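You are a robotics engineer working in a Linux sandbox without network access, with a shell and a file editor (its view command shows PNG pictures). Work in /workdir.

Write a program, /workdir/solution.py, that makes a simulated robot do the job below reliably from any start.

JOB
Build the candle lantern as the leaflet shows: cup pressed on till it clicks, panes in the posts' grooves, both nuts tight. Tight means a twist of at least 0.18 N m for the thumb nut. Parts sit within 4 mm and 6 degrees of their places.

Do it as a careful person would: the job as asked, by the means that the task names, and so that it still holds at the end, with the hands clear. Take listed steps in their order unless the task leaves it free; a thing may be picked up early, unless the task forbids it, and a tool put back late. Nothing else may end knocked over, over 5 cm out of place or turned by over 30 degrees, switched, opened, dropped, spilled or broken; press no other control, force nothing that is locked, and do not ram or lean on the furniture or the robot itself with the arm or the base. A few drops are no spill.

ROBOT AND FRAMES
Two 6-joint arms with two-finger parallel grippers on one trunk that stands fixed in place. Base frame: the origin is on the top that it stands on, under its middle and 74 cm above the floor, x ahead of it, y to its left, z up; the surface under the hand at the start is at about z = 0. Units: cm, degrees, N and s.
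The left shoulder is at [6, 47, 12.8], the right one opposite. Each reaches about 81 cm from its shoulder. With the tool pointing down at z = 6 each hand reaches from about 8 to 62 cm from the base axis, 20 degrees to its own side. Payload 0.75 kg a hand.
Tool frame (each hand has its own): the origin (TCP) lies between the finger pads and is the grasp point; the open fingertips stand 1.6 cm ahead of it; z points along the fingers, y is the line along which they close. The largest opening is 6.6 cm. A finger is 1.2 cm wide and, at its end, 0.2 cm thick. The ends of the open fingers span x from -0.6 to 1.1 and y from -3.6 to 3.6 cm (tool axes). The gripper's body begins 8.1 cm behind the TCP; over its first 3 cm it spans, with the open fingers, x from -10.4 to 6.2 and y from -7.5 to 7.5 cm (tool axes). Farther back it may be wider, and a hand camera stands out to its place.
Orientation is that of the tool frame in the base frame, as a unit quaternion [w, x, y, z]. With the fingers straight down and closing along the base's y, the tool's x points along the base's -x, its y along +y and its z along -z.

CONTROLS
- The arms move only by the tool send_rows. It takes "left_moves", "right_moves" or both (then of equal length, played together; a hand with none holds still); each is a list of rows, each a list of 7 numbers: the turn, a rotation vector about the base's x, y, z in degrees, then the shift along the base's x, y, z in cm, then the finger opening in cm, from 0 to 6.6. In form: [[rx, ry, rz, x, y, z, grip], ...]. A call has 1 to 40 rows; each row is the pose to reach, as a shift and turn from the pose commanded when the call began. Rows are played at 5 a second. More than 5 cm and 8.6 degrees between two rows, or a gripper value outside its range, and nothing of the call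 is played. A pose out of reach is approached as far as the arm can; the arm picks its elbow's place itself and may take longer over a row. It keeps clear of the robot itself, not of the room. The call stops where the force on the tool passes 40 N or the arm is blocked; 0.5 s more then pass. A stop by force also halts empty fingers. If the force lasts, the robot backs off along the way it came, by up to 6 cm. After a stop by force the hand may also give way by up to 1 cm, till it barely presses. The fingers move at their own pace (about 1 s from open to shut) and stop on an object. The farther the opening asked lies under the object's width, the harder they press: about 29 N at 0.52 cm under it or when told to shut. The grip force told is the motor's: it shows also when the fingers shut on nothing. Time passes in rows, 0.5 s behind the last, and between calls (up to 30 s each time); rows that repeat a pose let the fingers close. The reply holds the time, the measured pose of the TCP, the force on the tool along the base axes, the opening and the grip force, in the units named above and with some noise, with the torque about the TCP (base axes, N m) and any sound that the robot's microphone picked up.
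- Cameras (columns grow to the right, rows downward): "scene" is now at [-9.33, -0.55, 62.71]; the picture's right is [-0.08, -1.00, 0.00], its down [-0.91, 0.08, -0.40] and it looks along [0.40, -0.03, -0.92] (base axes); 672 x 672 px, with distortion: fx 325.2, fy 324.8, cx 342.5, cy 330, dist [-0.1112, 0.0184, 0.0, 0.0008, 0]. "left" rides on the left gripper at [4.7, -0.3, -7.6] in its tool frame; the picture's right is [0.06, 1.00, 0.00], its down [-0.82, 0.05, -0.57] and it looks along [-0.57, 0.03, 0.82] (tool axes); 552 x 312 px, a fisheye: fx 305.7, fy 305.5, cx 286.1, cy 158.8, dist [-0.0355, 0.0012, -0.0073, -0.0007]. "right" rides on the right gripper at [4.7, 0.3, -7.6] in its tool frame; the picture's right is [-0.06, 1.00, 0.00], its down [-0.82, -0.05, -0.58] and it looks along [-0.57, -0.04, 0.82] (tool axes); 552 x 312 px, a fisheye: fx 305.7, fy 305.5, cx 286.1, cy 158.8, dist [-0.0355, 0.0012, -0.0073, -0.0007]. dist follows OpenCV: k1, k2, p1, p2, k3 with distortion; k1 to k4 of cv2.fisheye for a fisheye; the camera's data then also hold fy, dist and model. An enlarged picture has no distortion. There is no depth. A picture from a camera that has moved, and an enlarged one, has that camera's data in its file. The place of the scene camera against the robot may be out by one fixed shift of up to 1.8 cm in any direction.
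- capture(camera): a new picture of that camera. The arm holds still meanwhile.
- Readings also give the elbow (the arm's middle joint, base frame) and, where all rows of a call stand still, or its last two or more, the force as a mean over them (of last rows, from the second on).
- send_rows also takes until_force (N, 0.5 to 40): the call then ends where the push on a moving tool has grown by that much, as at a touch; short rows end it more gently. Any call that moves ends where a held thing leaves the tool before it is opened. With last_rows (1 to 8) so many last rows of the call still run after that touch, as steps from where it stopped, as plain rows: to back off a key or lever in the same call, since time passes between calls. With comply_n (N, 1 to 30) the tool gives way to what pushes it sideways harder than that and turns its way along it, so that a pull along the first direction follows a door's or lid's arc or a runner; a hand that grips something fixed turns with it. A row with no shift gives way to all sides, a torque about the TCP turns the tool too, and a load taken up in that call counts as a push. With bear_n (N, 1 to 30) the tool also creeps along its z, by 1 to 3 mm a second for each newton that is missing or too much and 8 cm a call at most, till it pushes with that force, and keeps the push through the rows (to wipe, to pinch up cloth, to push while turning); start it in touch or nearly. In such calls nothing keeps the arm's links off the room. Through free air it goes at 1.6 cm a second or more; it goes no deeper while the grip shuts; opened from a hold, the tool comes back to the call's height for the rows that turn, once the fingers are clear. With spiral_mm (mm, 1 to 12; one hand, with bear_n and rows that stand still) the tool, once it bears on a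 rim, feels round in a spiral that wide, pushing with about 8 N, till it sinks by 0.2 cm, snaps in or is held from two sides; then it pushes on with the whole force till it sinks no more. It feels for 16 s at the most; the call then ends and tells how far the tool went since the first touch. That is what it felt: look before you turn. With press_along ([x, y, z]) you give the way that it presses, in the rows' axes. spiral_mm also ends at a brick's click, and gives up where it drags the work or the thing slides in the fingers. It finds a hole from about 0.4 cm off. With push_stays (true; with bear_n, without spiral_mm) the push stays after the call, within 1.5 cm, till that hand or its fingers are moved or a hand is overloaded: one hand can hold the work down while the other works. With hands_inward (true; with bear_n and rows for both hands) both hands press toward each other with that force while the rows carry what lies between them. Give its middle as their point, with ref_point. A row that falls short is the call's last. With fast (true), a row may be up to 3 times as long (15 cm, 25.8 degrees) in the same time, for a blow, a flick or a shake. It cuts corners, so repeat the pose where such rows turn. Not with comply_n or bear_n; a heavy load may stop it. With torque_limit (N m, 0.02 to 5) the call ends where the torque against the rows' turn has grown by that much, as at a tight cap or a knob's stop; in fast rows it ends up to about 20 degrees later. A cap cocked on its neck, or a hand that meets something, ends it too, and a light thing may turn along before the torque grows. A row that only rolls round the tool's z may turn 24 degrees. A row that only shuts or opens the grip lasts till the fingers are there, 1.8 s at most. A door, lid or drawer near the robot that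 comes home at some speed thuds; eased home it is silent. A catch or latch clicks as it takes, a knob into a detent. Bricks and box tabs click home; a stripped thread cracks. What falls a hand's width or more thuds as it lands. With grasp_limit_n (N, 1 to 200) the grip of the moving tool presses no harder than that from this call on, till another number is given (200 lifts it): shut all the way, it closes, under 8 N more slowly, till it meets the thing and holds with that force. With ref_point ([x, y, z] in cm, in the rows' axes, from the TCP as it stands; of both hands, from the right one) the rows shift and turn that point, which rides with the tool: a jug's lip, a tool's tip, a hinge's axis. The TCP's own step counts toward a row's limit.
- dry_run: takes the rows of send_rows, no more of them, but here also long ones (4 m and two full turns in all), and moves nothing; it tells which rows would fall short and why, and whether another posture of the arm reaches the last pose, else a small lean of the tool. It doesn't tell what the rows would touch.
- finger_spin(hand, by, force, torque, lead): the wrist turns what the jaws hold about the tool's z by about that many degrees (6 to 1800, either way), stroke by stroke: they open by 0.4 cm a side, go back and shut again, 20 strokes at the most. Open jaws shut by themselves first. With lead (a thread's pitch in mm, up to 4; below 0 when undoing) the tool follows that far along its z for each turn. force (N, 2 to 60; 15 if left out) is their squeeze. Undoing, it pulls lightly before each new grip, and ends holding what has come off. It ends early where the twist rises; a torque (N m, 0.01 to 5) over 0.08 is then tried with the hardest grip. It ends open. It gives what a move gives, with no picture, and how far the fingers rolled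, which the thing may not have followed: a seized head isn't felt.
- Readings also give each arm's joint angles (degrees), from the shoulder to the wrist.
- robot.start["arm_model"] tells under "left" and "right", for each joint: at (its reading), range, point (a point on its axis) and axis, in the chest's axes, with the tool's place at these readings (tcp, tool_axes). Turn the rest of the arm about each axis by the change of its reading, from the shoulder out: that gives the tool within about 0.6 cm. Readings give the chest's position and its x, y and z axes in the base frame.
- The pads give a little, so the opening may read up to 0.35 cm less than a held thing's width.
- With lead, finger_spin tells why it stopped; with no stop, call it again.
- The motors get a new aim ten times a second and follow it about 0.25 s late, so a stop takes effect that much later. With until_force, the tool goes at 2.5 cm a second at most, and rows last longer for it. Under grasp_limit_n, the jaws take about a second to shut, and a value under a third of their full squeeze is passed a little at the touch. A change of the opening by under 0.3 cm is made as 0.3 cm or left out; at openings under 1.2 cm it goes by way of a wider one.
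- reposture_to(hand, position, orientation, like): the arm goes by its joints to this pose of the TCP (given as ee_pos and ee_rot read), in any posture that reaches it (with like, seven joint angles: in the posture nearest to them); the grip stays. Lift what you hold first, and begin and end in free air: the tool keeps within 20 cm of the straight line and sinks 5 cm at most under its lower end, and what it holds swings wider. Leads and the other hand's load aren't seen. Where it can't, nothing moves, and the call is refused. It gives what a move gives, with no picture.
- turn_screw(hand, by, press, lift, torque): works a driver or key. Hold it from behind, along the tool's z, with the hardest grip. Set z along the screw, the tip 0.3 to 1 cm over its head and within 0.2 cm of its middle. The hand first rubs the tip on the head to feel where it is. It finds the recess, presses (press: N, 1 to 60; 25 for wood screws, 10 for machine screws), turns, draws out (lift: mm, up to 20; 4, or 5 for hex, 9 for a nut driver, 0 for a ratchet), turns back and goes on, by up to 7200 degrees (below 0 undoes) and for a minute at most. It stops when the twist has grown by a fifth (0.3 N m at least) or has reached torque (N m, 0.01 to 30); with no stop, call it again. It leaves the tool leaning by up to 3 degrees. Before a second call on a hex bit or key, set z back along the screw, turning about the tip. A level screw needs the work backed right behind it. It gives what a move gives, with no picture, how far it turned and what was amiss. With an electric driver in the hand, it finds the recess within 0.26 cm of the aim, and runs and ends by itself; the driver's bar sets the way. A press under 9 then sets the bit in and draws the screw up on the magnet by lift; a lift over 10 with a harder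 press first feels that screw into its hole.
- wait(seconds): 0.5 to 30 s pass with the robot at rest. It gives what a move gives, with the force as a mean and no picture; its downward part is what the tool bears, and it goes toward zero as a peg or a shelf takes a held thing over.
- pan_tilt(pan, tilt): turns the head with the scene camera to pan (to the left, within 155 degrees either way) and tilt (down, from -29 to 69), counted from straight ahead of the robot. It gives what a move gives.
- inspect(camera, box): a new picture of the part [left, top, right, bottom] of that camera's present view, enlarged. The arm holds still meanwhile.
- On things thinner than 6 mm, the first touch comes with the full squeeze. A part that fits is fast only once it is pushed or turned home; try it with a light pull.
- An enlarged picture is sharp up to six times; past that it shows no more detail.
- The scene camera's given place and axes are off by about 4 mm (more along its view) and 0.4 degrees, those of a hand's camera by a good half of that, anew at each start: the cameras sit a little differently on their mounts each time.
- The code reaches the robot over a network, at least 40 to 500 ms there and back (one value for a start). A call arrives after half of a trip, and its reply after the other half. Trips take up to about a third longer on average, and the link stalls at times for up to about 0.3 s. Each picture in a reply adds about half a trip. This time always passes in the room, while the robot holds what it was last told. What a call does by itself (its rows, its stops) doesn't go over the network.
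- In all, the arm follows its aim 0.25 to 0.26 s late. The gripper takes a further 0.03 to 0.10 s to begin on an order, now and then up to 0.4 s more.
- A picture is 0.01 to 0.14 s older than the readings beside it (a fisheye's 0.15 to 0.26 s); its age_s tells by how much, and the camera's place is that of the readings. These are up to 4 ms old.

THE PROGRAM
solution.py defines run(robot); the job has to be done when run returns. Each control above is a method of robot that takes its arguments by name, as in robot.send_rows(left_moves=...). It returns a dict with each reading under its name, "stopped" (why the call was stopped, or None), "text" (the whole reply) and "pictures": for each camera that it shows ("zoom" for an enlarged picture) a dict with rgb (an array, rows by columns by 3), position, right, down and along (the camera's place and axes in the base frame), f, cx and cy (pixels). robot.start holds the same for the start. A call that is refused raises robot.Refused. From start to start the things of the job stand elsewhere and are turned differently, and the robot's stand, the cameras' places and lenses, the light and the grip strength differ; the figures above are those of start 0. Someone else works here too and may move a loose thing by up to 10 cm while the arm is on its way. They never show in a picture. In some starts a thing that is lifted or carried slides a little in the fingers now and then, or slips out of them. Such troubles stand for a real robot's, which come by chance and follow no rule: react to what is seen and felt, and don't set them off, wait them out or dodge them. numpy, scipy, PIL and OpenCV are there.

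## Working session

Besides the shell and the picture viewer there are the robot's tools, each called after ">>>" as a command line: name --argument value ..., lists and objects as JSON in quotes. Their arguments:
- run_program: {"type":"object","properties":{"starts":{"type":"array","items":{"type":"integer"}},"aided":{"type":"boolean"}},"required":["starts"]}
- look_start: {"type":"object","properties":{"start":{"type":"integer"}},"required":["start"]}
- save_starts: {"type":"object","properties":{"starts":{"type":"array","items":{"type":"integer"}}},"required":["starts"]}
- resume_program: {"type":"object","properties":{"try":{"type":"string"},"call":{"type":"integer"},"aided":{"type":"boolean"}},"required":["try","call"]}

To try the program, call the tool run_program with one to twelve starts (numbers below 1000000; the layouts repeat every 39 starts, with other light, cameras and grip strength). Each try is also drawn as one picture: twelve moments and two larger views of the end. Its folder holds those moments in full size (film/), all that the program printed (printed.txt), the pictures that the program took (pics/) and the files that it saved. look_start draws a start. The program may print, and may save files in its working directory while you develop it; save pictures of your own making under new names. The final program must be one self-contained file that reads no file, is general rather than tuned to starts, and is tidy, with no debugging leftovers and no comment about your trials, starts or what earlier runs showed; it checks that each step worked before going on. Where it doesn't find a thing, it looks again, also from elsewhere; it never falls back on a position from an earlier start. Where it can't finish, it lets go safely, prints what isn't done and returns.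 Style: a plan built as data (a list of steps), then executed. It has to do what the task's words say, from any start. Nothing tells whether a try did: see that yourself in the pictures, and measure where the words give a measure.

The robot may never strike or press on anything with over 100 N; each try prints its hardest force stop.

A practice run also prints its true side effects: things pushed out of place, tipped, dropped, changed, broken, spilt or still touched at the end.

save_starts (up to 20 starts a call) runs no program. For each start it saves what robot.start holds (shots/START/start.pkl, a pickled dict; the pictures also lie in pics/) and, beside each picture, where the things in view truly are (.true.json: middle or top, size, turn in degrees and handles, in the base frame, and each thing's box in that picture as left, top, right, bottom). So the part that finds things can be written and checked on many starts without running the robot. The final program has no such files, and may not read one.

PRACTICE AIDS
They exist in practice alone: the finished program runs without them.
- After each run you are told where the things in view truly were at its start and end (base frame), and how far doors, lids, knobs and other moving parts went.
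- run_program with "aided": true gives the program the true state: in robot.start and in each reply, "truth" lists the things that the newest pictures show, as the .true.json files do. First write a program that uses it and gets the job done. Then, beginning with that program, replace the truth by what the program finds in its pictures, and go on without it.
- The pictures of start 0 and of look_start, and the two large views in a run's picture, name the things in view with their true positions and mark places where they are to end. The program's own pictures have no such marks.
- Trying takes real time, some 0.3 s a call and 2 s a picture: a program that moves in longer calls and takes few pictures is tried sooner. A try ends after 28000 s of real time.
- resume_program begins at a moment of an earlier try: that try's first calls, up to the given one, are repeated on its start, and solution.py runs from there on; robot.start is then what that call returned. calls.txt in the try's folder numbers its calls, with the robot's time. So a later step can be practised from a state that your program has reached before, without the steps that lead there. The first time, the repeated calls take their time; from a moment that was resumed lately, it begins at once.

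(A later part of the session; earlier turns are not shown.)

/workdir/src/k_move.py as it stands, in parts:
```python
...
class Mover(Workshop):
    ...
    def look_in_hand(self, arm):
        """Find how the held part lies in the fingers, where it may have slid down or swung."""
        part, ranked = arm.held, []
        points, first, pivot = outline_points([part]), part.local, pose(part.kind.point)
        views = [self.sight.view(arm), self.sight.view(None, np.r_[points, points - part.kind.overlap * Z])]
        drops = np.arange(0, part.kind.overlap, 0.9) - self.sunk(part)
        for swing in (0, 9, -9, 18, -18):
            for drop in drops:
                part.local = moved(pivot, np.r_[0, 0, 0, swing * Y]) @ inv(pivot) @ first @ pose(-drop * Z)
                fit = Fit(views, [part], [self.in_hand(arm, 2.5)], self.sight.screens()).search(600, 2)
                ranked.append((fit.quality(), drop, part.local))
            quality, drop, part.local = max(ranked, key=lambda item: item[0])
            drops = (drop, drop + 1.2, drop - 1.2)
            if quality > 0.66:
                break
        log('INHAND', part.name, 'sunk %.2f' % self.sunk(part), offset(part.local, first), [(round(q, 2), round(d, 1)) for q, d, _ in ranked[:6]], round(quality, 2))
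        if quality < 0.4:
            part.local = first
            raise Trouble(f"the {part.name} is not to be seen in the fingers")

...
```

```bash
cd /workdir; for s in 80 81 98; do echo "== $s"; grep -E "VERIFY|twist|FINISH|screw|INHAND" runs/037_start$s/log.txt | cut -c1-170 | tail -45; done | head -150
```

```text
== 80
[332 509s] INHAND post sunk -0.08 [ 0.09  0.12 -0.06 -0.64 -0.1   0.19] [(np.float64(0.65), np.float64(0.0)), (np.float64(0.64), np.float64(0.9)), (np.float64(0.44), np.f
[367 557s] INHAND post sunk -0.22 [ 0.18  0.14 -0.06 -0.6   0.22 -0.7 ] [(np.float64(0.68), np.float64(0.2)), (np.float64(0.67), np.float64(1.1)), (np.float64(0.48), np.f
[400 604s] INHAND post sunk -0.10 [ 0.18  0.08 -0.07 -0.3   0.16 -0.42] [(np.float64(0.66), np.float64(0.0)), (np.float64(0.65), np.float64(0.9)), (np.float64(0.4), np.fl
[436 664s] INHAND hood sunk 0.09 [ 0.04  0.05 -0.05 -0.03  0.12  0.33] [(np.float64(0.73), np.float64(-0.1)), (np.float64(0.73), np.float64(0.8)), (np.float64(0.73), np.f
[481 751s] INHAND pane sunk 0.23 [ 0.06  0.04  0.16 -0.41  0.43  0.12] [(np.float64(0.83), np.float64(-0.1)), (np.float64(0.83), np.float64(0.8)), (np.float64(0.71), np.f
[535 829s] INHAND pane sunk 0.09 [ 0.03  0.07  0.1  -0.55  0.28  0.  ] [(np.float64(0.76), np.float64(0.0)), (np.float64(0.75), np.float64(0.9)), (np.float64(0.75), np.fl
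[589 906s] INHAND pane sunk 0.12 [ 0.03  0.06  0.06 -0.47  0.17 -0.14] [(np.float64(0.75), np.float64(-0.1)), (np.float64(0.73), np.float64(0.8)), (np.float64(0.64), np.f
[642 982s] INHAND pane sunk -0.11 [ 0.05  0.07 -0.12 -0.45 -0.12 -0.06] [(np.float64(0.81), np.float64(-0.0)), (np.float64(0.74), np.float64(0.9)), (np.float64(0.73), np.
[699 1067s] INHAND frame sunk -0.11 [-0.02  0.02 -0.08  0.49 -0.4  -0.3 ] [(np.float64(0.56), np.float64(-0.0)), (np.float64(0.57), np.float64(0.9)), (np.float64(0.56), n
[742 1128s] INHAND hood sunk -0.14 [-0.04 -0.01 -0.07  0.1   0.12 -0.12] [(np.float64(0.76), np.float64(0.1)), (np.float64(0.76), np.float64(1.0)), (np.float64(0.76), np.
[773 1173s] INHAND strap sunk -0.14 [-0.09  0.07 -0.09 -0.97  1.21  0.37] [(np.float64(0.7), np.float64(0.1)), (np.float64(0.67), np.float64(1.0))] 0.7
[807 1221s] INHAND nut sunk 0.03 [-0.04 -0.03 -0.03 -0.26 -0.03 -0.03] [(np.float64(0.72), np.float64(-0.1)), (np.float64(0.72), np.float64(0.8))] 0.72
[843 1271s] INHAND nut sunk 0.00 [ 0.07 -0.03 -0.07  0.11  0.4  -0.01] [(np.float64(0.83), np.float64(-0.1)), (np.float64(0.83), np.float64(0.8))] 0.83
[869 1308s] screw nut 1 0.58 70
[874 1330s] screw nut 1 0.46 70
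[880 1352s] screw nut 1 0.33 70
[885 1373s] screw nut 1 0.23 70
[892 1396s] screw nut 1 0.12 70
[897 1407s] screw nut 1 0.08 70
[905 1425s] screw nut 2 0.6 80
[912 1451s] screw nut 2 0.51 80
[917 1473s] screw nut 2 0.39 80
[923 1497s] screw nut 2 0.29 80
[928 1519s] screw nut 2 0.16 80
[933 1532s] screw nut 2 0.09 80
[935 1539s]    twist 0.2 81 felt 0.06 w 2.39 None
[937 1546s]    twist 0.2 79 felt 0.15 w 2.35 None
[939 1552s]    twist 0.2 46 felt -0.07 w 2.35 stopped in row 8 (right hand): the torque grew by the amount asked; the commanded pose is now the measured one
[941 1558s]    twist 0.30000000000000004 44 felt -0.07 w 2.35 stopped in row 8 (right hand): the torque grew by the amount asked; the commanded pose is now the measured o
[944 1560s] screw nut 2 0.05 80
[955 1585s]    twist 0.2 69 felt 0.07 w 2.35 None
[957 1591s]    twist 0.2 70 felt 0.07 w 2.39 None
[959 1597s]    twist 0.2 69 felt 0.1 w 2.42 None
[961 1604s]    twist 0.2 70 felt 0.12 w 2.35 None
[966 1614s]    twist 0.2 69 felt 0.11 w 2.33 None
[968 1622s]    twist 0.2 69 felt 0.17 w 2.35 None
[970 1626s]    twist 0.2 16 felt -0.18 w 2.33 stopped in row 5 (right hand): the torque grew by the amount asked; the commanded pose is now the measured one
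[972 1631s]    twist 0.30000000000000004 27 felt -0.09 w 2.35 stopped in row 6 (right hand): the torque grew by the amount asked; the commanded pose is now the measured o
[975 1633s] screw nut 1 -0.01 70
[988 1658s]    twist 0.2 17 felt -0.14 w 2.35 stopped in row 5 (right hand): the torque grew by the amount asked; the commanded pose is now the measured one
[1000 1681s]    twist 0.18 3 felt -0.21 w 2.42 stopped in row 4 (right hand): the torque grew by the amount asked; the commanded pose is now the measured one
[1001 1683s] VERIFY 3.019401782157635
[1017 1710s]    twist 0.18 14 felt -0.16 w 2.35 stopped in row 4 (right hand): the torque grew by the amount asked; the commanded pose is now the measured one
[1018 1712s] VERIFY 13.597528031095749
[1025 1726s] FINISH [('base', np.float64(0.83), 142), ('frame', np.float64(0.89), 289), ('hood', np.float64(0.85), 231), ('strap', np.float64(0.61), 257), ('cup', 0.0, 0)
== 81
[59 129s] INHAND cup sunk -0.31 [ 0.   -0.02 -0.1   0.43  0.33 -0.06] [(np.float64(0.76), np.float64(0.2)), (np.float64(0.75), np.float64(1.1)), (np.float64(0.58), np.flo
[109 212s] INHAND candle sunk 0.12 [ 0.02  0.01 -0.   -0.06  0.02  0.06] [(np.float64(0.89), np.float64(-0.1)), (np.float64(0.89), np.float64(0.8)), (np.float64(0.88), np
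[145 281s] INHAND post sunk -0.06 [ 0.   -0.   -0.06  0.01 -0.11 -0.33] [(np.float64(0.72), np.float64(0.0)), (np.float64(0.71), np.float64(0.9)), (np.float64(0.47), np.f
[179 346s] INHAND post sunk -0.24 [-0.02  0.07 -0.05 -0.37  0.02 -1.11] [(np.float64(0.67), np.float64(0.2)), (np.float64(0.68), np.float64(1.1)), (np.float64(0.35), np.f
[213 403s] INHAND post sunk -0.02 [ 0.07 -0.11 -0.11  0.69  0.01 -0.32] [(np.float64(0.75), np.float64(-0.1)), (np.float64(0.75), np.float64(0.8)), (np.float64(0.74), np.
[250 468s] INHAND post sunk -0.01 [ 0.07  0.17 -0.07 -0.84 -0.06  0.33] [(np.float64(0.74), np.float64(-0.1)), (np.float64(0.74), np.float64(0.8)), (np.float64(0.42), np.
[283 532s] INHAND nut sunk 0.21 [-0.12 -0.03  0.13 -0.09 -0.42 -0.02] [(np.float64(0.56), np.float64(-0.1)), (np.float64(0.57), np.float64(0.8)), (np.float64(0.52), np.fl
[326 627s] INHAND pane sunk 0.16 [ 0.08  0.04  0.03 -0.41  0.21  0.32] [(np.float64(0.81), np.float64(-0.1)), (np.float64(0.7), np.float64(0.8)), (np.float64(0.68), np.fl
[380 722s] INHAND pane sunk -0.04 [-0.    0.03 -0.05 -0.25 -0.03  0.02] [(np.float64(0.79), np.float64(-0.0)), (np.float64(0.71), np.float64(0.9)), (np.float64(0.58), np.
[435 816s] INHAND pane sunk 0.03 [-0.08  0.04  0.02 -0.28 -0.06 -0.22] [(np.float64(0.76), np.float64(-0.0)), (np.float64(0.69), np.float64(0.9)), (np.float64(0.47), np.f
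[491 913s] INHAND pane sunk -0.04 [-0.    0.02 -0.02 -0.27  0.29  0.21] [(np.float64(0.79), np.float64(0.0)), (np.float64(0.75), np.float64(0.9)), (np.float64(0.64), np.f
[548 1016s] INHAND frame sunk -0.03 [-0.02  0.02 -0.03  0.05  0.18 -0.  ] [(np.float64(0.72), np.float64(0.0)), (np.float64(0.71), np.float64(0.9))] 0.72
[592 1094s] INHAND hood sunk -0.05 [ 0.   -0.04 -0.06 -0.1  -0.52  0.17] [(np.float64(0.79), np.float64(-0.0)), (np.float64(0.79), np.float64(0.9)), (np.float64(0.79), np
[625 1150s] INHAND strap sunk -0.10 [ 0.03  0.05 -0.19 -0.7   1.22  0.4 ] [(np.float64(0.71), np.float64(-0.1)), (np.float64(0.71), np.float64(0.8))] 0.71
[669 1228s] INHAND nut sunk 0.06 [-0.06 -0.02  0.04 -0.05  0.12  0.01] [(np.float64(0.77), np.float64(-0.0)), (np.float64(0.62), np.float64(0.9))] 0.77
[705 1292s] INHAND nut sunk -0.08 [ 0.01  0.01 -0.01 -0.   -0.24 -0.  ] [(np.float64(0.85), np.float64(0.1)), (np.float64(0.84), np.float64(1.0))] 0.85
[729 1343s] INHAND nut sunk -0.02 [-0.01 -0.03 -0.03  0.21  0.13  0.02] [(np.float64(0.81), np.float64(-0.0)), (np.float64(0.78), np.float64(0.9))] 0.81
[752 1388s] screw nut 1 0.62 80
[761 1416s] screw nut 1 0.48 80
[767 1441s] screw nut 1 0.36 80
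[782 1491s] screw nut 1 0.34 80
[790 1517s] screw nut 1 0.21 80
[799 1544s] screw nut 1 0.11 80
[805 1565s] screw nut 2 0.62 80
[813 1594s] screw nut 2 0.47 80
[819 1619s] screw nut 2 0.36 80
[826 1646s] screw nut 2 0.24 80
[831 1670s] screw nut 2 0.13 80
[839 1687s] screw nut 2 0.08 80
[842 1697s]    twist 0.2 81 felt 0.04 w 2.42 None
[844 1702s]    twist 0.2 80 felt 0.1 w 2.42 None
[846 1709s]    twist 0.2 42 felt -0.13 w 2.38 stopped in row 7 (right hand): the torque grew by the amount asked; the commanded pose is now the measured one
[848 1715s]    twist 0.30000000000000004 30 felt -0.1 w 2.34 stopped in row 6 (right hand): the torque grew by the amount asked; the commanded pose is now the measured on
[851 1717s] screw nut 2 0.02 80
[859 1746s]    twist 0.2 80 felt 0.07 w 2.34 None
[861 1753s]    twist 0.2 76 felt -0.25 w 2.38 stopped in row 12 (left hand): the torque grew by the amount asked; the commanded pose is now the measured one
[863 1759s]    twist 0.30000000000000004 24 felt -0.14 w 2.38 stopped in row 5 (left hand): the torque grew by the amount asked; the commanded pose is now the measured on
[866 1761s] screw nut 1 0.0 80
[876 1790s]    twist 0.2 2 felt -0.05 w 2.38 stopped in row 4 (right hand): the torque grew by the amount asked; the commanded pose is now the measured one
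[885 1816s]    twist 0.18 3 felt -0.22 w 2.42 stopped in row 4 (left hand): the torque grew by the amount asked; the commanded pose is now the measured one
[886 1818s] VERIFY 3.3704822265960743
[894 1842s]    twist 0.18 2 felt -0.13 w 2.42 stopped in row 4 (right hand): the torque grew by the amount asked; the commanded pose is now the measured one
[895 1844s] VERIFY 2.373072248351475
[902 1860s] FINISH [('base', np.float64(0.77), 157), ('frame', np.float64(0.91), 295), ('hood', np.float64(0.91), 228), ('strap', np.float64(0.64), 242), ('cup', 0.0, 0),
== 98
[178 337s] INHAND post sunk 0.05 [-0.06  0.08 -0.04 -0.34 -0.08  0.45] [(np.float64(0.74), np.float64(-0.1)), (np.float64(0.74), np.float64(0.8)), (np.float64(0.51), np.f
[214 396s] INHAND post sunk -0.17 [ 0.1  -0.1   0.03  0.67  0.1  -0.27] [(np.float64(0.7), np.float64(0.2)), (np.float64(0.7), np.float64(1.1)), (np.float64(0.41), np.flo
[246 448s] INHAND post sunk 0.09 [ 0.08 -0.04 -0.01  0.34  0.11 -0.29] [(np.float64(0.75), np.float64(-0.1)), (np.float64(0.75), np.float64(0.8)), (np.float64(0.55), np.f
[286 513s] INHAND post sunk 0.01 [ 0.22 -0.09 -0.03  0.64  0.8  -0.17] [(np.float64(0.65), np.float64(0.0)), (np.float64(0.65), np.float64(0.9)), (np.float64(0.4), np.flo
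[342 627s] INHAND pane sunk -0.06 [ 0.07 -0.02 -0.14  0.    0.17  0.17] [(np.float64(0.84), np.float64(-0.1)), (np.float64(0.84), np.float64(0.8)), (np.float64(0.71), np.
[395 714s] INHAND pane sunk 0.04 [ 0.01  0.   -0.   -0.16  0.05  0.21] [(np.float64(0.79), np.float64(-0.0)), (np.float64(0.72), np.float64(0.9)), (np.float64(0.68), np.f
[451 803s] INHAND pane sunk 0.06 [-0.02 -0.04 -0.03  0.13  0.13 -0.27] [(np.float64(0.71), np.float64(-0.1)), (np.float64(0.69), np.float64(0.8)), (np.float64(0.67), np.f
[503 887s] INHAND pane sunk -0.24 [-0.01  0.01 -0.13 -0.16  0.14  0.17] [(np.float64(0.77), np.float64(0.1)), (np.float64(0.73), np.float64(1.0)), (np.float64(0.64), np.f
[560 982s] INHAND frame sunk 0.05 [ 0.01  0.02  0.04  0.42  0.02 -0.51] [(np.float64(0.73), np.float64(-0.0)), (np.float64(0.73), np.float64(0.9))] 0.73
[602 1049s] INHAND hood sunk -0.23 [-0.01 -0.01 -0.15  0.06 -0.02 -0.09] [(np.float64(0.82), np.float64(0.1)), (np.float64(0.82), np.float64(1.0)), (np.float64(0.82), np.
[634 1104s] INHAND strap sunk -0.26 [-0.02  0.07 -0.21 -0.85  0.97  0.56] [(np.float64(0.71), np.float64(0.0)), (np.float64(0.65), np.float64(0.9))] 0.71
[684 1182s] INHAND nut sunk -0.05 [-0.01 -0.02 -0.02 -0.17  0.6   0.01] [(np.float64(0.78), np.float64(0.0)), (np.float64(0.77), np.float64(0.9))] 0.78
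[729 1251s] INHAND nut sunk -0.09 [-0.09 -0.03  0.01  0.16  0.17 -0.  ] [(np.float64(0.8), np.float64(0.1)), (np.float64(0.79), np.float64(1.0))] 0.8
[762 1302s] screw nut 1 0.61 70
[773 1333s] screw nut 1 0.5 70
[778 1355s] screw nut 1 0.39 70
[783 1378s] screw nut 1 0.28 70
[789 1402s] screw nut 1 0.17 70
[798 1424s] screw nut 1 0.09 70
[806 1442s] screw nut 2 0.56 80
[813 1468s] screw nut 2 0.47 80
[819 1493s] screw nut 2 0.34 80
[824 1516s] screw nut 2 0.24 80
[830 1541s] screw nut 2 0.11 80
[834 1551s]    twist 0.2 80 felt 0.04 w 2.34 None
[836 1556s]    twist 0.2 80 felt 0.04 w 2.38 None
[838 1562s]    twist 0.2 80 felt 0.06 w 2.41 None
[840 1568s]    twist 0.2 80 felt 0.11 w 2.34 None
[847 1584s]    twist 0.2 79 felt 0.15 w 2.41 None
[849 1588s]    twist 0.2 19 felt -0.17 w 2.34 stopped in row 5 (right hand): the torque grew by the amount asked; the commanded pose is now the measured one
[851 1596s]    twist 0.30000000000000004 80 felt -0.03 w 2.05 None
[854 1599s] screw nut 2 0.02 80
[869 1631s]    twist 0.2 70 felt 0.12 w 2.34 None
[871 1637s]    twist 0.2 70 felt 0.11 w 2.34 None
[873 1644s]    twist 0.2 70 felt 0.13 w 2.34 None
[875 1651s]    twist 0.2 69 felt 0.2 w 2.34 None
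[880 1659s]    twist 0.2 13 felt -0.13 w 2.34 stopped in row 4 (right hand): the torque grew by the amount asked; the commanded pose is now the measured one
[882 1664s]    twist 0.30000000000000004 25 felt -0.03 w 2.38 stopped in row 6 (right hand): the torque grew by the amount asked; the commanded pose is now the measured o
[885 1667s] screw nut 1 0.03 70
[898 1694s]    twist 0.2 12 felt -0.08 w 2.34 stopped in row 4 (right hand): the torque grew by the amount asked; the commanded pose is now the measured one
[913 1725s]    twist 0.18 19 felt -0.18 w 2.34 stopped in row 5 (right hand): the torque grew by the amount asked; the commanded pose is now the measured one
[914 1727s] VERIFY 18.597732262853
[930 1757s]    twist 0.18 12 felt -0.13 w 2.34 stopped in row 4 (right hand): the torque grew by the amount asked; the commanded pose is now the measured one
[931 1759s] VERIFY 11.874459037806822
[938 1773s] FINISH [('base', np.float64(0.84), 139), ('frame', np.float64(0.89), 278), ('hood', np.float64(0.87), 235), ('strap', np.float64(0.66), 274), ('cup', np.float
```

```bash
cd /workdir; sed -i 's/\[(round(q, 2), round(d, 1)) for q, d, _ in ranked\[:6\]\], round(quality, 2))/round(quality, 2), len(ranked))/' src/k_move.py; for s in 80 91 90; do echo "== $s"; awk '/===== .*press the cup/{p=1} /===== .*candle/{p=0} p' runs/037_start$s/log.txt | grep -vE "measure|fit " | cut -c1-150 | head -60; done
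```

```text
== 80
[49 92s] ===== press the cup on  cpu 17 rss 197 05:50
[49 92s]    map frame (18.02 28.83 -0.00 y-3.5 l0.0)
[49 92s]    map base (29.46 9.01 0.00 y-0.8 l0.0)
[49 92s]    map post rack (42.43 32.09 -0.00 y0.1 l0.0)
[49 92s]    map pane rack (40.59 -21.98 0.00 y0.1 l0.0)
[49 92s]    map hood (28.17 -14.60 0.00 y19.8 l0.0)
[49 92s]    map strap (37.30 -39.60 0.00 y-28.2 l0.0)
[49 92s]    map cup (6.91 -15.44 -0.00 y0.0 l0.0)
[49 92s]    map candle (47.41 -20.99 0.00 y0.0 l0.0)
[49 92s]    map nut (22.09 -30.29 -0.00 y-0.0 l0.0)
[49 92s]    map nut (15.01 -32.38 -0.00 y-0.0 l0.0)
[49 92s]    map post (42.44 23.69 2.00 y-179.9 l0.0)
[49 92s]    map post (42.43 29.29 2.00 y-89.9 l0.0)
[49 92s]    map post (42.42 34.89 2.00 y0.1 l0.0)
[49 92s]    map post (42.42 40.49 2.00 y-89.9 l0.0)
[49 92s]    map pane (40.60 -29.48 0.50 y0.1 l0.0)
[49 92s]    map pane (40.59 -24.48 0.50 y0.1 l0.0)
[49 92s]    map pane (40.59 -19.48 0.50 y0.1 l0.0)
[49 92s]    map pane (40.58 -14.48 0.50 y0.1 l0.0)
[49 92s] WAY cup right 1.7
[51 97s] look r OK cup 0.81/121 | hand [-0.03  0.03  0.1   0.01  0.06  0.02] | cup [-0.01  0.25 -0.    0.   -0.    0.  ] 0.1s
[53 99s] look r OK cup 0.83/162 | hand [ 0.01  0.    0.01 -0.03  0.03  0.  ] | cup [-0.02 -0.01 -0.    0.   -0.    0.  ] 0.2s
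[63 114s] INHAND cup sunk -0.02 [-0.04 -0.03 -0.02  0.12 -0.61 -0.  ] [(np.float64(0.74), np.float64(-0.0)), (np.float64(0.74), np.float64(0.9)), (np.
[66 119s] look r OK cup 0.76/224 base 0.86/369 | hand [-0.02 -0.01  0.05 -0.11 -0.06  0.  ] | cup [ 0.   -0.   -0.   -0.09 -0.03  0.  ] | base [-0.02 
[69 121s] look r OK cup 0.74/225 base 0.84/377 | hand [ 0.05  0.03  0.02 -0.02 -0.01  0.01] | cup [-0.   -0.    0.01  0.01  0.01  0.  ] | base [ 0.   
[71 124s] entry 0.7 -0.10395625409228071 [ 0.11  0.    0.15  0.24  0.44 -0.02]
[74 129s] seated 0.11011573974091615 [ 0.15  0.03  0.11  0.27 -0.19  0.08]
[75 130s] press [ 3.  10.8  4.5] [-0. -0.  0.]
[76 131s] press [ 6.2 17.3  7.6] [-0.    0.01  0.  ]
[77 133s] press [-4.2 -8.5  1.8] [-0.    0.03 -0.01]
[78 134s] press [ 4.8 14.5  8.8] [0.01 0.01 0.01]
[79 136s] press [ -6.6 -16.8  -0.8] [0.02 0.09 0.01]
[80 137s] press [ 5.2 14.5 10.8] [-0.01  0.01  0.04]
[81 138s] press [ -7.6 -18.    0.7] [-0.01  0.03  0.03]
[82 140s] press [1.2 4.8 9.2] [-0.01  0.    0.04]
[83 141s] press [0.9 6.3 9.9] [-0.03 -0.09  0.02]
[84 142s] press [ -6.8 -16.5   1.7] [-0.04 -0.09  0.01]
[85 144s] press [ 6.3 16.7  5.1] [-0.05 -0.11  0.  ]
[86 145s] press [-3.4 -8.3  7.3] [-0.05 -0.11  0.02]
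[87 146s] press [-1.4 -4.1 10. ] [-0.06 -0.11  0.03]
[88 148s] press [ 3.6 11.  13.6] [-0.06 -0.14  0.03]
[89 149s] press [ 3.7 13.7  4.2] [-0.05 -0.13  0.01]
[90 151s] press [ 5.8 16.2  7.9] [-0.05 -0.13  0.02]
[91 152s] press [ -6.3 -16.2   7.8] [-0.06 -0.12  0.04]
[92 153s] press [ -6.1 -17.7   8.1] [-0.07 -0.13  0.04]
[93 155s] press [-1.3 -1.4  5.4] [-0.06 -0.14  0.02]
[94 156s] press [2.7 6.4 5.3] [-0.05 -0.14  0.02]
[95 157s] press [ -6.1 -15.4  10.8] [-0.06 -0.12  0.05]
[96 159s] press [-5.  -9.  11.9] [-0.07 -0.13  0.06]
[97 160s] press [ -5.4 -12.9  13.3] [-0.06 -0.14  0.06]
[98 162s] press [ 4.6 14.1  9.9] [-0.05 -0.13  0.03]
[99 163s] press [ -5.9 -14.6  11.8] [-0.07 -0.13  0.06]
[100 164s] press [3.3 5.8 8.3] [-0.06 -0.13  0.04]
[101 166s] press [-3.4 -7.  16. ] [-0.07 -0.13  0.07]
[102 167s] press [ -5.9 -16.7  14.6] [-0.06 -0.13  0.1 ]
[103 168s] press [ 4.3 10.8 14.6] [-0.05 -0.11  0.07]
[104 170s] press [ -6.3 -16.1  16.9] [-0.06 -0.12  0.09]
[104 170s] PRINT press the cup on: the cup does not click
[107 174s] still frame 0.94 1.0 [ 0.01 -0.02]
[107 174s] still base 0.89 0.54 [-0.   -0.09]
== 91
[42 85s] ===== press the cup on  cpu 14 rss 203 05:50
[42 85s]    map frame (23.91 43.08 0.00 y-93.1 l0.0)
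[42 85s]    map base (41.82 5.72 -0.00 y59.4 l0.0)
[42 85s]    map post rack (42.13 37.45 -0.00 y0.3 l0.0)
[42 85s]    map pane rack (40.49 -16.61 0.00 y0.3 l0.0)
[42 85s]    map hood (10.25 -10.75 0.00 y38.1 l0.0)
[42 85s]    map strap (26.42 -31.33 0.00 y1.5 l0.0)
[42 85s]    map cup (25.61 -1.84 -0.00 y-0.0 l0.0)
[42 85s]    map candle (37.77 34.51 0.00 y0.0 l0.0)
[42 85s]    map nut (31.01 -19.61 -0.00 y-0.0 l0.0)
[42 85s]    map nut (19.45 4.71 -0.00 y0.0 l0.0)
[42 85s]    map post (42.18 29.05 2.00 y-179.7 l0.0)
[42 85s]    map post (42.15 34.65 2.00 y-89.7 l0.0)
[42 85s]    map post (42.12 40.25 2.00 y0.3 l0.0)
[42 85s]    map post (42.08 45.85 2.00 y-89.7 l0.0)
[42 85s]    map pane (40.52 -24.11 0.50 y0.3 l0.0)
[42 85s]    map pane (40.50 -19.11 0.50 y0.3 l0.0)
[42 85s]    map pane (40.47 -14.11 0.50 y0.3 l0.0)
[42 85s]    map pane (40.45 -9.11 0.50 y0.3 l0.0)
[42 85s] WAY cup left 1.3
[45 97s] look l OK cup 0.81/126 | hand [-0.   -0.01  0.05  0.   -0.04 -0.01] | cup [ 0.02 -0.06 -0.    0.    0.    0.  ] 0.2s
[48 101s] look l OK cup 0.75/161 | hand [ 0.    0.03 -0.03  0.03  0.    0.  ] | cup [-0.   -0.06  0.   -0.   -0.    0.  ] 0.2s
[55 113s] INHAND cup sunk -0.18 [ 0.09  0.   -0.12  0.34  0.81  0.03] [(np.float64(0.66), np.float64(0.1)), (np.float64(0.65), np.float64(1.0)), (np.f
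[58 116s] look l OK cup 0.64/240 base 0.84/474 | hand [-0.02  0.02 -0.02  0.05 -0.05  0.14] | cup [-0.    0.    0.01 -0.02  0.09 -0.  ] | base [ 0.01 
[62 120s] look l OK cup 0.67/239 base 0.84/473 | hand [-0.    0.01  0.01 -0.01 -0.01  0.05] | cup [ 0.    0.01  0.01 -0.04 -0.01 -0.  ] | base [-0.  0
[64 124s] entry 0.7 -0.050176969720678866 [-0.03  0.05  0.2   0.25  0.18 -0.11]
[67 128s] seated 0.16256233838896839 [ 0.02 -0.02  0.16 -0.01 -0.11 -0.11]
[68 129s] press [-0.1 -0.6  8.6] [-0.01 -0.   -0.01]
[69 131s] press [-1.5  0.7  7.6] [-0.01  0.   -0.01]
[70 132s] press [-3.3  4.3  6.8] [-0.01  0.   -0.  ]
[71 134s] press [ 2.6 -3.5 12.2] [-0.01  0.   -0.  ]
[72 135s] press [ 2.9 -3.2 13.1] [-0.04  0.04 -0.02]
[73 136s] press [ 6.3 -7.1 12. ] [-0.04  0.04 -0.02]
[74 138s] press [-2.   3.4  6.1] [-0.04  0.04 -0.04]
[75 139s] press [ 3.9 -4.3 14.7] [-0.05  0.05 -0.02]
[76 141s] press [-10.5  11.3   6.4] [-0.06  0.05 -0.03]
[77 142s] press [-10.4  11.3   6.6] [-0.06  0.05 -0.02]
[78 144s] press [ 4.8 -5.9 13.3] [-0.05  0.04 -0.02]
[79 145s] press [-9.8 10.9  7.2] [-0.06  0.05 -0.03]
[80 146s] press [-5.9  6.7 11.1] [-0.06  0.06 -0.02]
[81 148s] press [-5.6  6.  10.1] [-0.05  0.05 -0.02]
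[82 149s] press [-11.5  12.7   8.8] [-0.07  0.07 -0.02]
[83 151s] press [ 4.7 -4.5 13.1] [-0.07  0.06 -0.01]
[84 152s] press [ 3.6 -4.6 14.5] [-0.06  0.06 -0.01]
[85 154s] press [ 3.3 -4.9 15.9] [-0.05  0.05 -0.01]
[86 155s] press [-9.   9.5 10.9] [-0.06  0.07 -0.02]
[87 156s] press [ 3.8 -3.8 14.9] [-0.06  0.06 -0.01]
[88 158s] press [ 3.5 -2.8 15.9] [-0.05  0.06 -0.01]
[89 159s] press [-10.6  12.5  12.2] [-0.06  0.07 -0.  ]
[90 161s] press [ 3.2 -4.2 15.7] [-0.05  0.06 -0.01]
[91 162s] press [-12.1  12.2  11.4] [-0.07  0.08 -0.  ]
[92 164s] press [ 3.5 -5.1 14.3] [-0.06  0.07 -0.  ]
[93 165s] press [ 4.4 -5.9 15.2] [-0.06  0.06 -0.01]
[94 166s] press [-5.9  6.6 12.7] [-0.06  0.07 -0.01]
[95 168s] press [-9.5 10.5 14.8] [-0.06  0.07 -0.01]
[96 169s] press [-10.3  11.9  14.4] [-0.06  0.08 -0.01]
[97 171s] press [-8.2  8.1 13.1] [-0.06  0.08 -0.01]
[97 171s] PRINT press the cup on: the cup does not click
[99 173s] still frame 0.96 0.74 [-0.03 -0.01]
[99 173s] still base 0.83 0.8 [ 0.04 -0.05]
== 90
[47 93s] ===== press the cup on  cpu 17 rss 204 05:50
[47 93s]    map frame (32.67 35.51 -0.00 y81.2 l0.0)
[47 93s]    map base (44.93 6.60 0.00 y-87.6 l0.0)
[47 93s]    map post rack (47.33 37.07 -0.00 y-0.1 l0.0)
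[47 93s]    map pane rack (45.34 -17.00 0.00 y-0.1 l0.0)
[47 93s]    map hood (26.40 -1.77 0.00 y8.6 l0.0)
[47 93s]    map strap (54.52 -20.94 0.00 y85.2 l0.0)
[47 93s]    map cup (30.36 17.96 0.00 y0.0 l0.0)
[47 93s]    map candle (31.05 6.39 0.00 y-0.0 l0.0)
[47 93s]    map nut (32.32 -26.13 -0.00 y-0.0 l0.0)
[47 93s]    map nut (15.96 -24.72 -0.00 y-0.0 l0.0)
[47 93s]    map post (47.32 28.67 2.00 y179.9 l0.0)
[47 93s]    map post (47.33 34.27 2.00 y-90.1 l0.0)
[47 93s]    map post (47.34 39.87 2.00 y-0.1 l0.0)
[47 93s]    map post (47.35 45.47 2.00 y-90.1 l0.0)
[47 93s]    map pane (45.32 -24.50 0.50 y-0.1 l0.0)
[47 93s]    map pane (45.34 -19.50 0.50 y-0.1 l0.0)
[47 93s]    map pane (45.35 -14.50 0.50 y-0.1 l0.0)
[47 93s]    map pane (45.36 -9.50 0.50 y-0.1 l0.0)
[47 93s] WAY cup left 1.2
[50 102s] look l OK cup 0.75/127 | hand [-0.   -0.    0.04 -0.05 -0.05 -0.02] | cup [-0.01 -0.04 -0.    0.    0.    0.  ] 0.2s
[54 107s] look l OK cup 0.75/158 | hand [-0.01  0.    0.   -0.06 -0.08 -0.  ] | cup [ 0.   -0.01  0.    0.    0.   -0.  ] 0.2s
[64 123s] INHAND cup sunk -0.18 [ 0.05  0.03 -0.08 -0.26  0.6   0.03] [(np.float64(0.67), np.float64(0.1)), (np.float64(0.67), np.float64(1.0)), (np.f
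[67 125s] look l OK cup 0.72/283 base 0.82/518 | hand [0.02 0.02 0.04 0.   0.08 0.02] | cup [ 0.   -0.01 -0.04  0.07  0.1  -0.  ] | base [ 0.01 -0.02 
[70 128s] look l OK cup 0.72/281 base 0.81/516 | hand [-0.03 -0.   -0.01  0.    0.05  0.03] | cup [ 0.   -0.   -0.01  0.02  0.03 -0.  ] | base [-0.  0
[72 132s] entry 0.7 -0.09162180908819328 [-0.03  0.03  0.16  0.48  0.41 -0.06]
[75 136s] seated 0.14516327357157277 [ 0.06 -0.05  0.15  0.06 -0.03 -0.1 ]
[76 137s] press [ 4.7 -6.6  5.9] [-0.03  0.03 -0.01]
[77 139s] press [ 1.3 -1.8  3.2] [-0.03  0.03 -0.01]
[78 140s] press [ 1.7 -1.3  4.6] [-0.06  0.07  0.01]
[79 142s] press [ 13.4 -12.7   5.7] [-0.06  0.07  0.01]
[80 143s] press [-13.5  13.8  -2.5] [-0.07  0.07  0.  ]
[81 144s] press [-0.1  2.  -0.6] [-0.05  0.05  0.  ]
[82 146s] press [-9.8 10.1 -1.3] [-0.03 -0.02 -0.08]
[83 147s] press [-3.4  3.5  2.2] [-0.11  0.1   0.01]
[84 149s] press [ 10.  -10.8   0.6] [-0.15  0.15 -0.01]
[85 150s] press [ 15.5 -15.3   3. ] [-0.18  0.14  0.  ]
[86 152s] press [-13.5  14.1   2.5] [-0.19  0.15  0.  ]
[87 153s] press [  9.8 -10.1  13. ] [-0.18  0.15  0.02]
[88 154s] press [ 2.  -2.8  9.5] [-0.19  0.15  0.01]
[89 156s] press [-12.7  13.5   4. ] [-0.19  0.15  0.  ]
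[90 157s] press [ 3.4 -3.7 11.1] [-0.2   0.16  0.01]
[91 159s] press [ 12.9 -13.9   5.6] [-0.17  0.13  0.  ]
[92 160s] press [ 14.3 -14.1   4.8] [-0.09  0.09 -0.01]
[93 161s] press [ 4.4 -4.3 10.7] [-0.12  0.11  0.  ]
[94 163s] press [-4.6  3.8  8.6] [-0.11  0.11  0.  ]
[95 164s] press [ 3.8 -3.4  2.1] [-0.11  0.11 -0.01]
[96 166s] press [ 8.1 -7.6  6.5] [-0.11  0.11  0.  ]
[97 167s] press [ 6.5 -6.2  6.6] [-0.11  0.12  0.  ]
[98 168s] press [-9.3 10.4 10.1] [-0.19  0.13  0.02]
[99 170s] press [-7.5  8.5 12.2] [-0.2   0.14  0.02]
[100 171s] press [ 8.7 -7.9 17.1] [-0.19  0.14  0.03]
[101 173s] press [-7.3  8.1 12.7] [-0.15  0.1   0.02]
[102 174s] press [-9.3  7.7 11.9] [-0.15  0.1   0.03]
[103 175s] press [ 13.9 -14.1   8. ] [-0.14  0.08  0.01]
[104 177s] press [-7.7  8.2 15.5] [-0.15  0.08  0.03]
[105 178s] press [-1.6  1.6 16.4] [-0.15  0.08  0.03]
[105 178s] PRINT press the cup on: the cup does not click
[107 180s] still frame 0.97 0.91 [-0.01  0.01]
[107 180s] still base 0.91 0.88 [ 0.18 -0.2 ]
```

```bash
cd /workdir; for s in 80 81 82 85 98 104 111 115 91 96 100 90; do echo "== $s"; awk '/===== .*press the cup/{p=1} /===== .*candle/{p=0} p' runs/037_start$s/log.txt | grep -E "press \[|PRINT|seated|DONE|entry" | awk '/press \[/{n++; last=$0; next} {if(n){print "   n=" n, last; n=0}; print}' | cut -c1-130 | head -14; done; grep -h "heard" runs/037_start*/calls.txt runs/037_start*/raw.txt | cut -c1-200 | head
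```

```text
== 80
[71 124s] entry 0.7 -0.10395625409228071 [ 0.11  0.    0.15  0.24  0.44 -0.02]
[74 129s] seated 0.11011573974091615 [ 0.15  0.03  0.11  0.27 -0.19  0.08]
   n=30 [104 170s] press [ -6.3 -16.1  16.9] [-0.06 -0.12  0.09]
[104 170s] PRINT press the cup on: the cup does not click
[121 191s] entry 0.7 0.028159182121953563 [ 0.09  0.05  0.28  0.27 -0.56 -0.28]
[125 197s] seated 0.0837483918599583 [ 0.07  0.04  0.08  0.35 -0.57  0.26]
   n=30 [155 238s] press [-2.5 -6.6 10. ] [-0.08 -0.14  0.02]
[155 238s] PRINT press the cup on: the cup does not click
[171 259s] entry 0.7 0.5687318544047204 [ 0.04  0.03  0.82  0.17 -0.08 -0.07]
[179 268s] entry 0.7 -0.06321924219145147 [ 0.16 -0.01  0.19  0.08 -0.18  0.03]
[184 275s] seated 0.10102582157960882 [ 0.14  0.01  0.1   0.41 -0.46  0.34]
   n=29 [213 315s] press [ -5.6 -13.9  17.4] [-0.05 -0.11  0.14]
[217 318s] DONE cup [0.   0.01 0.03 0.23 0.7  0.08]
== 81
[69 146s] entry 0.7 -0.0052808481714499145 [ 0.04  0.04  0.24 -0.06 -0.15  0.08]
[72 150s] seated 0.19971204537272824 [ 0.14 -0.05  0.2  -0.47 -0.44  0.06]
   n=17 [89 179s] press [-8.5 10.9 18.3] [-0.09  0.15  0.17]
[93 183s] DONE cup [-0.03  0.01  0.07  0.22  1.12  0.12]
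== 82
[80 154s] PRINT press the cup on: row 7 steps farther than a row can; nothing moved
[82 156s] PRINT press the cup on: row 1 steps farther than a row can; nothing moved
[89 165s] PRINT press the cup on: row 5 steps farther than a row can; nothing moved
[92 191s] PRINT press the cup on: row 1 steps farther than a row can; nothing moved
[95 216s] PRINT press the cup on: row 1 steps farther than a row can; nothing moved
[96 216s] PRINT let go: row 1 steps farther than a row can; nothing moved
[99 240s] PRINT let go: row 1 steps farther than a row can; nothing moved
== 85
[69 140s] entry 0.7 -0.0723684604522652 [ 0.01 -0.04  0.18  0.18  0.09 -0.04]
[72 144s] seated 0.157052764841208 [ 0.03 -0.06  0.16  0.21 -0.05 -0.05]
   n=18 [90 173s] press [ 2.7 -2.6 17.6] [-0.11  0.12  0.13]
[94 177s] DONE cup [-0.04  0.02  0.05  0.4   0.74  0.04]
== 98
[95 198s] entry 0.7 -0.05641322380224434 [ 0.03  0.05  0.19  0.38 -0.23  0.01]
[98 202s] seated 0.1487183885760356 [ 0.02 -0.05  0.15  0.02 -0.57 -0.09]
   n=16 [114 227s] press [ 0.5  3.5 22.2] [-0.06  0.08  0.13]
[118 230s] DONE cup [-0.02  0.03  0.02  0.77  0.66 -0.07]
== 104
== 111
[65 116s] entry 0.7 -0.0926767558583168 [ 0.    0.14  0.16  0.67  0.19 -0.16]
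[68 120s] seated 0.12488686443220509 [ 0.01  0.01  0.12 -0.08  0.14  0.1 ]
   n=30 [98 161s] press [ 5.4 -7.1 17.9] [-0.13  0.11  0.02]
[98 161s] PRINT press the cup on: the cup does not click
[118 183s] entry 0.7 1.2818030393939734 [ 0.21 -0.27  1.53 -0.48 -0.51 -0.01]
[125 191s] entry 0.7 1.4499390646092065 [ 0.23 -0.38  1.7  -0.59 -0.37  0.01]
[132 198s] entry 0.7 -0.04888223429212912 [-0.1   0.14  0.2  -0.13 -0.21  0.03]
[135 202s] seated 1.1898503774145999 [ 0.25 -0.26  1.19 -0.38 -0.5   0.03]
   n=30 [165 243s] press [ 6.6 -9.8  7.7] [-0.05  0.24  0.4 ]
[165 243s] PRINT press the cup on: the cup does not click
[184 264s] entry 0.7 -0.0920048218591547 [ 0.05  0.05  0.16 -0.06 -0.21 -0.08]
[187 268s] seated 0.11675526897185373 [ 0.05  0.02  0.12 -0.38 -0.33  0.17]
   n=29 [216 308s] press [ 3.6 -6.4 23.2] [-0.1   0.18  0.12]
[220 312s] DONE cup [-0.03 -0.02  0.05  0.22  0.53  0.04]
== 115
[72 129s] entry 0.7 0.7762821105440634 [ 0.13 -0.08  1.03 -0.55 -0.55  0.27]
[81 139s] entry 0.7 -0.016845181299492307 [ 0.04 -0.02  0.23 -0.14 -0.21  0.19]
[87 148s] seated 0.11499950533786507 [ 0.09 -0.13  0.11 -0.21 -0.2   0.05]
   n=30 [117 188s] press [ 8.8 -8.3 15.5] [-0.08  0.13  0.01]
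[117 188s] PRINT press the cup on: the cup does not click
[136 210s] entry 0.7 0.09962496807145227 [ 0.04 -0.01  0.35 -0.14 -0.32  0.08]
[142 218s] seated 0.14257154270585393 [ 0.13 -0.17  0.14 -0.44 -0.4   0.07]
   n=28 [170 256s] press [-9.4 10.6 20.6] [-0.1   0.15  0.12]
[174 260s] DONE cup [-0.03  0.01  0.05  0.67  0.72 -0.1 ]
== 91
[64 124s] entry 0.7 -0.050176969720678866 [-0.03  0.05  0.2   0.25  0.18 -0.11]
[67 128s] seated 0.16256233838896839 [ 0.02 -0.02  0.16 -0.01 -0.11 -0.11]
   n=30 [97 171s] press [-8.2  8.1 13.1] [-0.06  0.08 -0.01]
[97 171s] PRINT press the cup on: the cup does not click
[113 189s] entry 0.7 0.6017387435669201 [ 0.08 -0.19  0.85 -0.17 -0.18 -0.12]
[121 199s] entry 0.7 0.0840151298276739 [-0.02 -0.08  0.33 -0.23 -0.18 -0.01]
[125 204s] seated 0.22373064160810563 [-0.   -0.07  0.22 -0.19 -0.26 -0.02]
   n=30 [155 248s] press [-10.9  12.6  16.5] [-0.08  0.02  0.21]
[155 248s] PRINT press the cup on: the cup does not click
[170 265s] entry 0.7 -0.025076270468512796 [-0.11  0.08  0.22  0.15 -0.35 -0.21]
[173 269s] seated 0.4569507857363121 [ 0.06 -0.1   0.46 -0.37 -0.44 -0.06]
   n=30 [203 312s] press [-8.1  9.7  8.5] [-0.12  0.18  0.44]
[203 312s] PRINT press the cup on: the cup does not click
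[220 332s] entry 0.7 -0.16981380191884998 [-0.03  0.01  0.08 -0.22  0.32 -0.03]
== 96
[118 224s] entry 0.7 -0.1505731972347033 [ 0.06  0.04  0.1   0.04  0.32 -0.04]
[121 229s] seated 0.11362348905937669 [ 0.08  0.12  0.11  0.28  0.09 -0.19]
   n=30 [151 272s] press [ 5.4 14.2 12.1] [-0.03 -0.15  0.04]
[151 272s] PRINT press the cup on: the cup does not click
[167 290s] entry 0.7 0.08851779938813253 [ 0.01 -0.04  0.34 -0.19 -0.35  0.  ]
[171 296s] seated 0.09058996778837491 [ 0.03  0.03  0.09  0.16 -0.31  0.02]
   n=30 [201 340s] press [ -5.3 -13.4  15.5] [-0.07 -0.13  0.12]
[201 340s] PRINT press the cup on: the cup does not click
[206 348s] PRINT press the cup on: a move was cut short
[225 370s] entry 0.7 0.00568397040884383 [ 0.06  0.08  0.26  0.5  -0.14  0.05]
[228 374s] seated 0.007875834348724298 [ 0.05  0.06  0.01  0.66 -0.35  0.07]
   n=30 [258 417s] press [ 8.6 17.8  6.2] [-0.08 -0.16  0.05]
[258 417s] PRINT press the cup on: the cup does not click
[266 429s] PRINT press the cup on: a move was cut short
== 100
[44 98s] PRINT press the cup on: the cup is not where it was
[74 150s] entry 0.7 0.5356090300579699 [-0.04  0.06  0.79  0.51 -0.16 -0.15]
[83 162s] entry 0.7 -0.06228507092929414 [ 0.01 -0.05  0.19  0.08 -0.19 -0.01]
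[86 167s] seated 0.08908220341935824 [0.05 0.05 0.09 0.53 0.1  0.  ]
   n=30 [116 212s] press [ -6.5 -12.4  15.7] [-0.02 -0.12  0.02]
[116 212s] PRINT press the cup on: the cup does not click
[134 236s] entry 0.7 -0.1471256623680084 [ 0.05 -0.01  0.1   0.25 -0.27 -0.17]
[137 241s] seated 0.09186491639263006 [ 0.07  0.07  0.09  0.16 -0.25 -0.17]
   n=30 [167 287s] press [-2.7 -7.  17.2] [-0.14 -0.18  0.15]
[167 287s] PRINT press the cup on: the cup does not click
[180 302s] entry 0.7 0.009314613707657404 [-0.05  0.    0.26 -0.54  0.17 -0.1 ]
[186 311s] seated -0.07605762961742613 [ 0.02 -0.09 -0.08  0.24 -0.13  0.01]
   n=30 [216 357s] press [ 6.7 15.1  8.1] [-0.11 -0.11  0.01]
[216 357s] PRINT press the cup on: the cup does not click
== 90
[72 132s] entry 0.7 -0.09162180908819328 [-0.03  0.03  0.16  0.48  0.41 -0.06]
[75 136s] seated 0.14516327357157277 [ 0.06 -0.05  0.15  0.06 -0.03 -0.1 ]
   n=30 [105 178s] press [-1.6  1.6 16.4] [-0.15  0.08  0.03]
[105 178s] PRINT press the cup on: the cup does not click
[120 195s] entry 0.7 1.0303214492903523 [ 0.1  -0.16  1.28 -0.61 -0.39 -0.05]
[129 205s] entry 0.7 0.9887265999112 [ 0.17 -0.27  1.24 -0.52 -0.42 -0.06]
[136 213s] entry 0.7 -0.017141602826338698 [-0.02  0.07  0.23 -0.45 -0.07 -0.21]
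[139 218s] seated 0.46289792871684876 [ 0.04 -0.04  0.46 -0.56 -0.13 -0.14]
   n=30 [169 260s] press [-10.8  11.2  16.7] [-0.13  0.11  0.34]
[169 260s] PRINT press the cup on: the cup does not click
[186 279s] entry 0.7 0.8481984941159104 [ 0.29 -0.24  1.1  -0.52 -0.52 -0.06]
[193 287s] entry 0.7 1.6044600735717602 [ 0.44 -0.38  1.85 -0.89 -0.8  -0.01]
[202 298s] entry 0.7 0.488502245250821 [ 0.09 -0.02  0.74 -0.37 -0.47 -0.11]
[211 309s] entry 0.7 0.5142359954262989 [ 0.1  -0.12  0.76 -0.23 -0.2   0.05]
```

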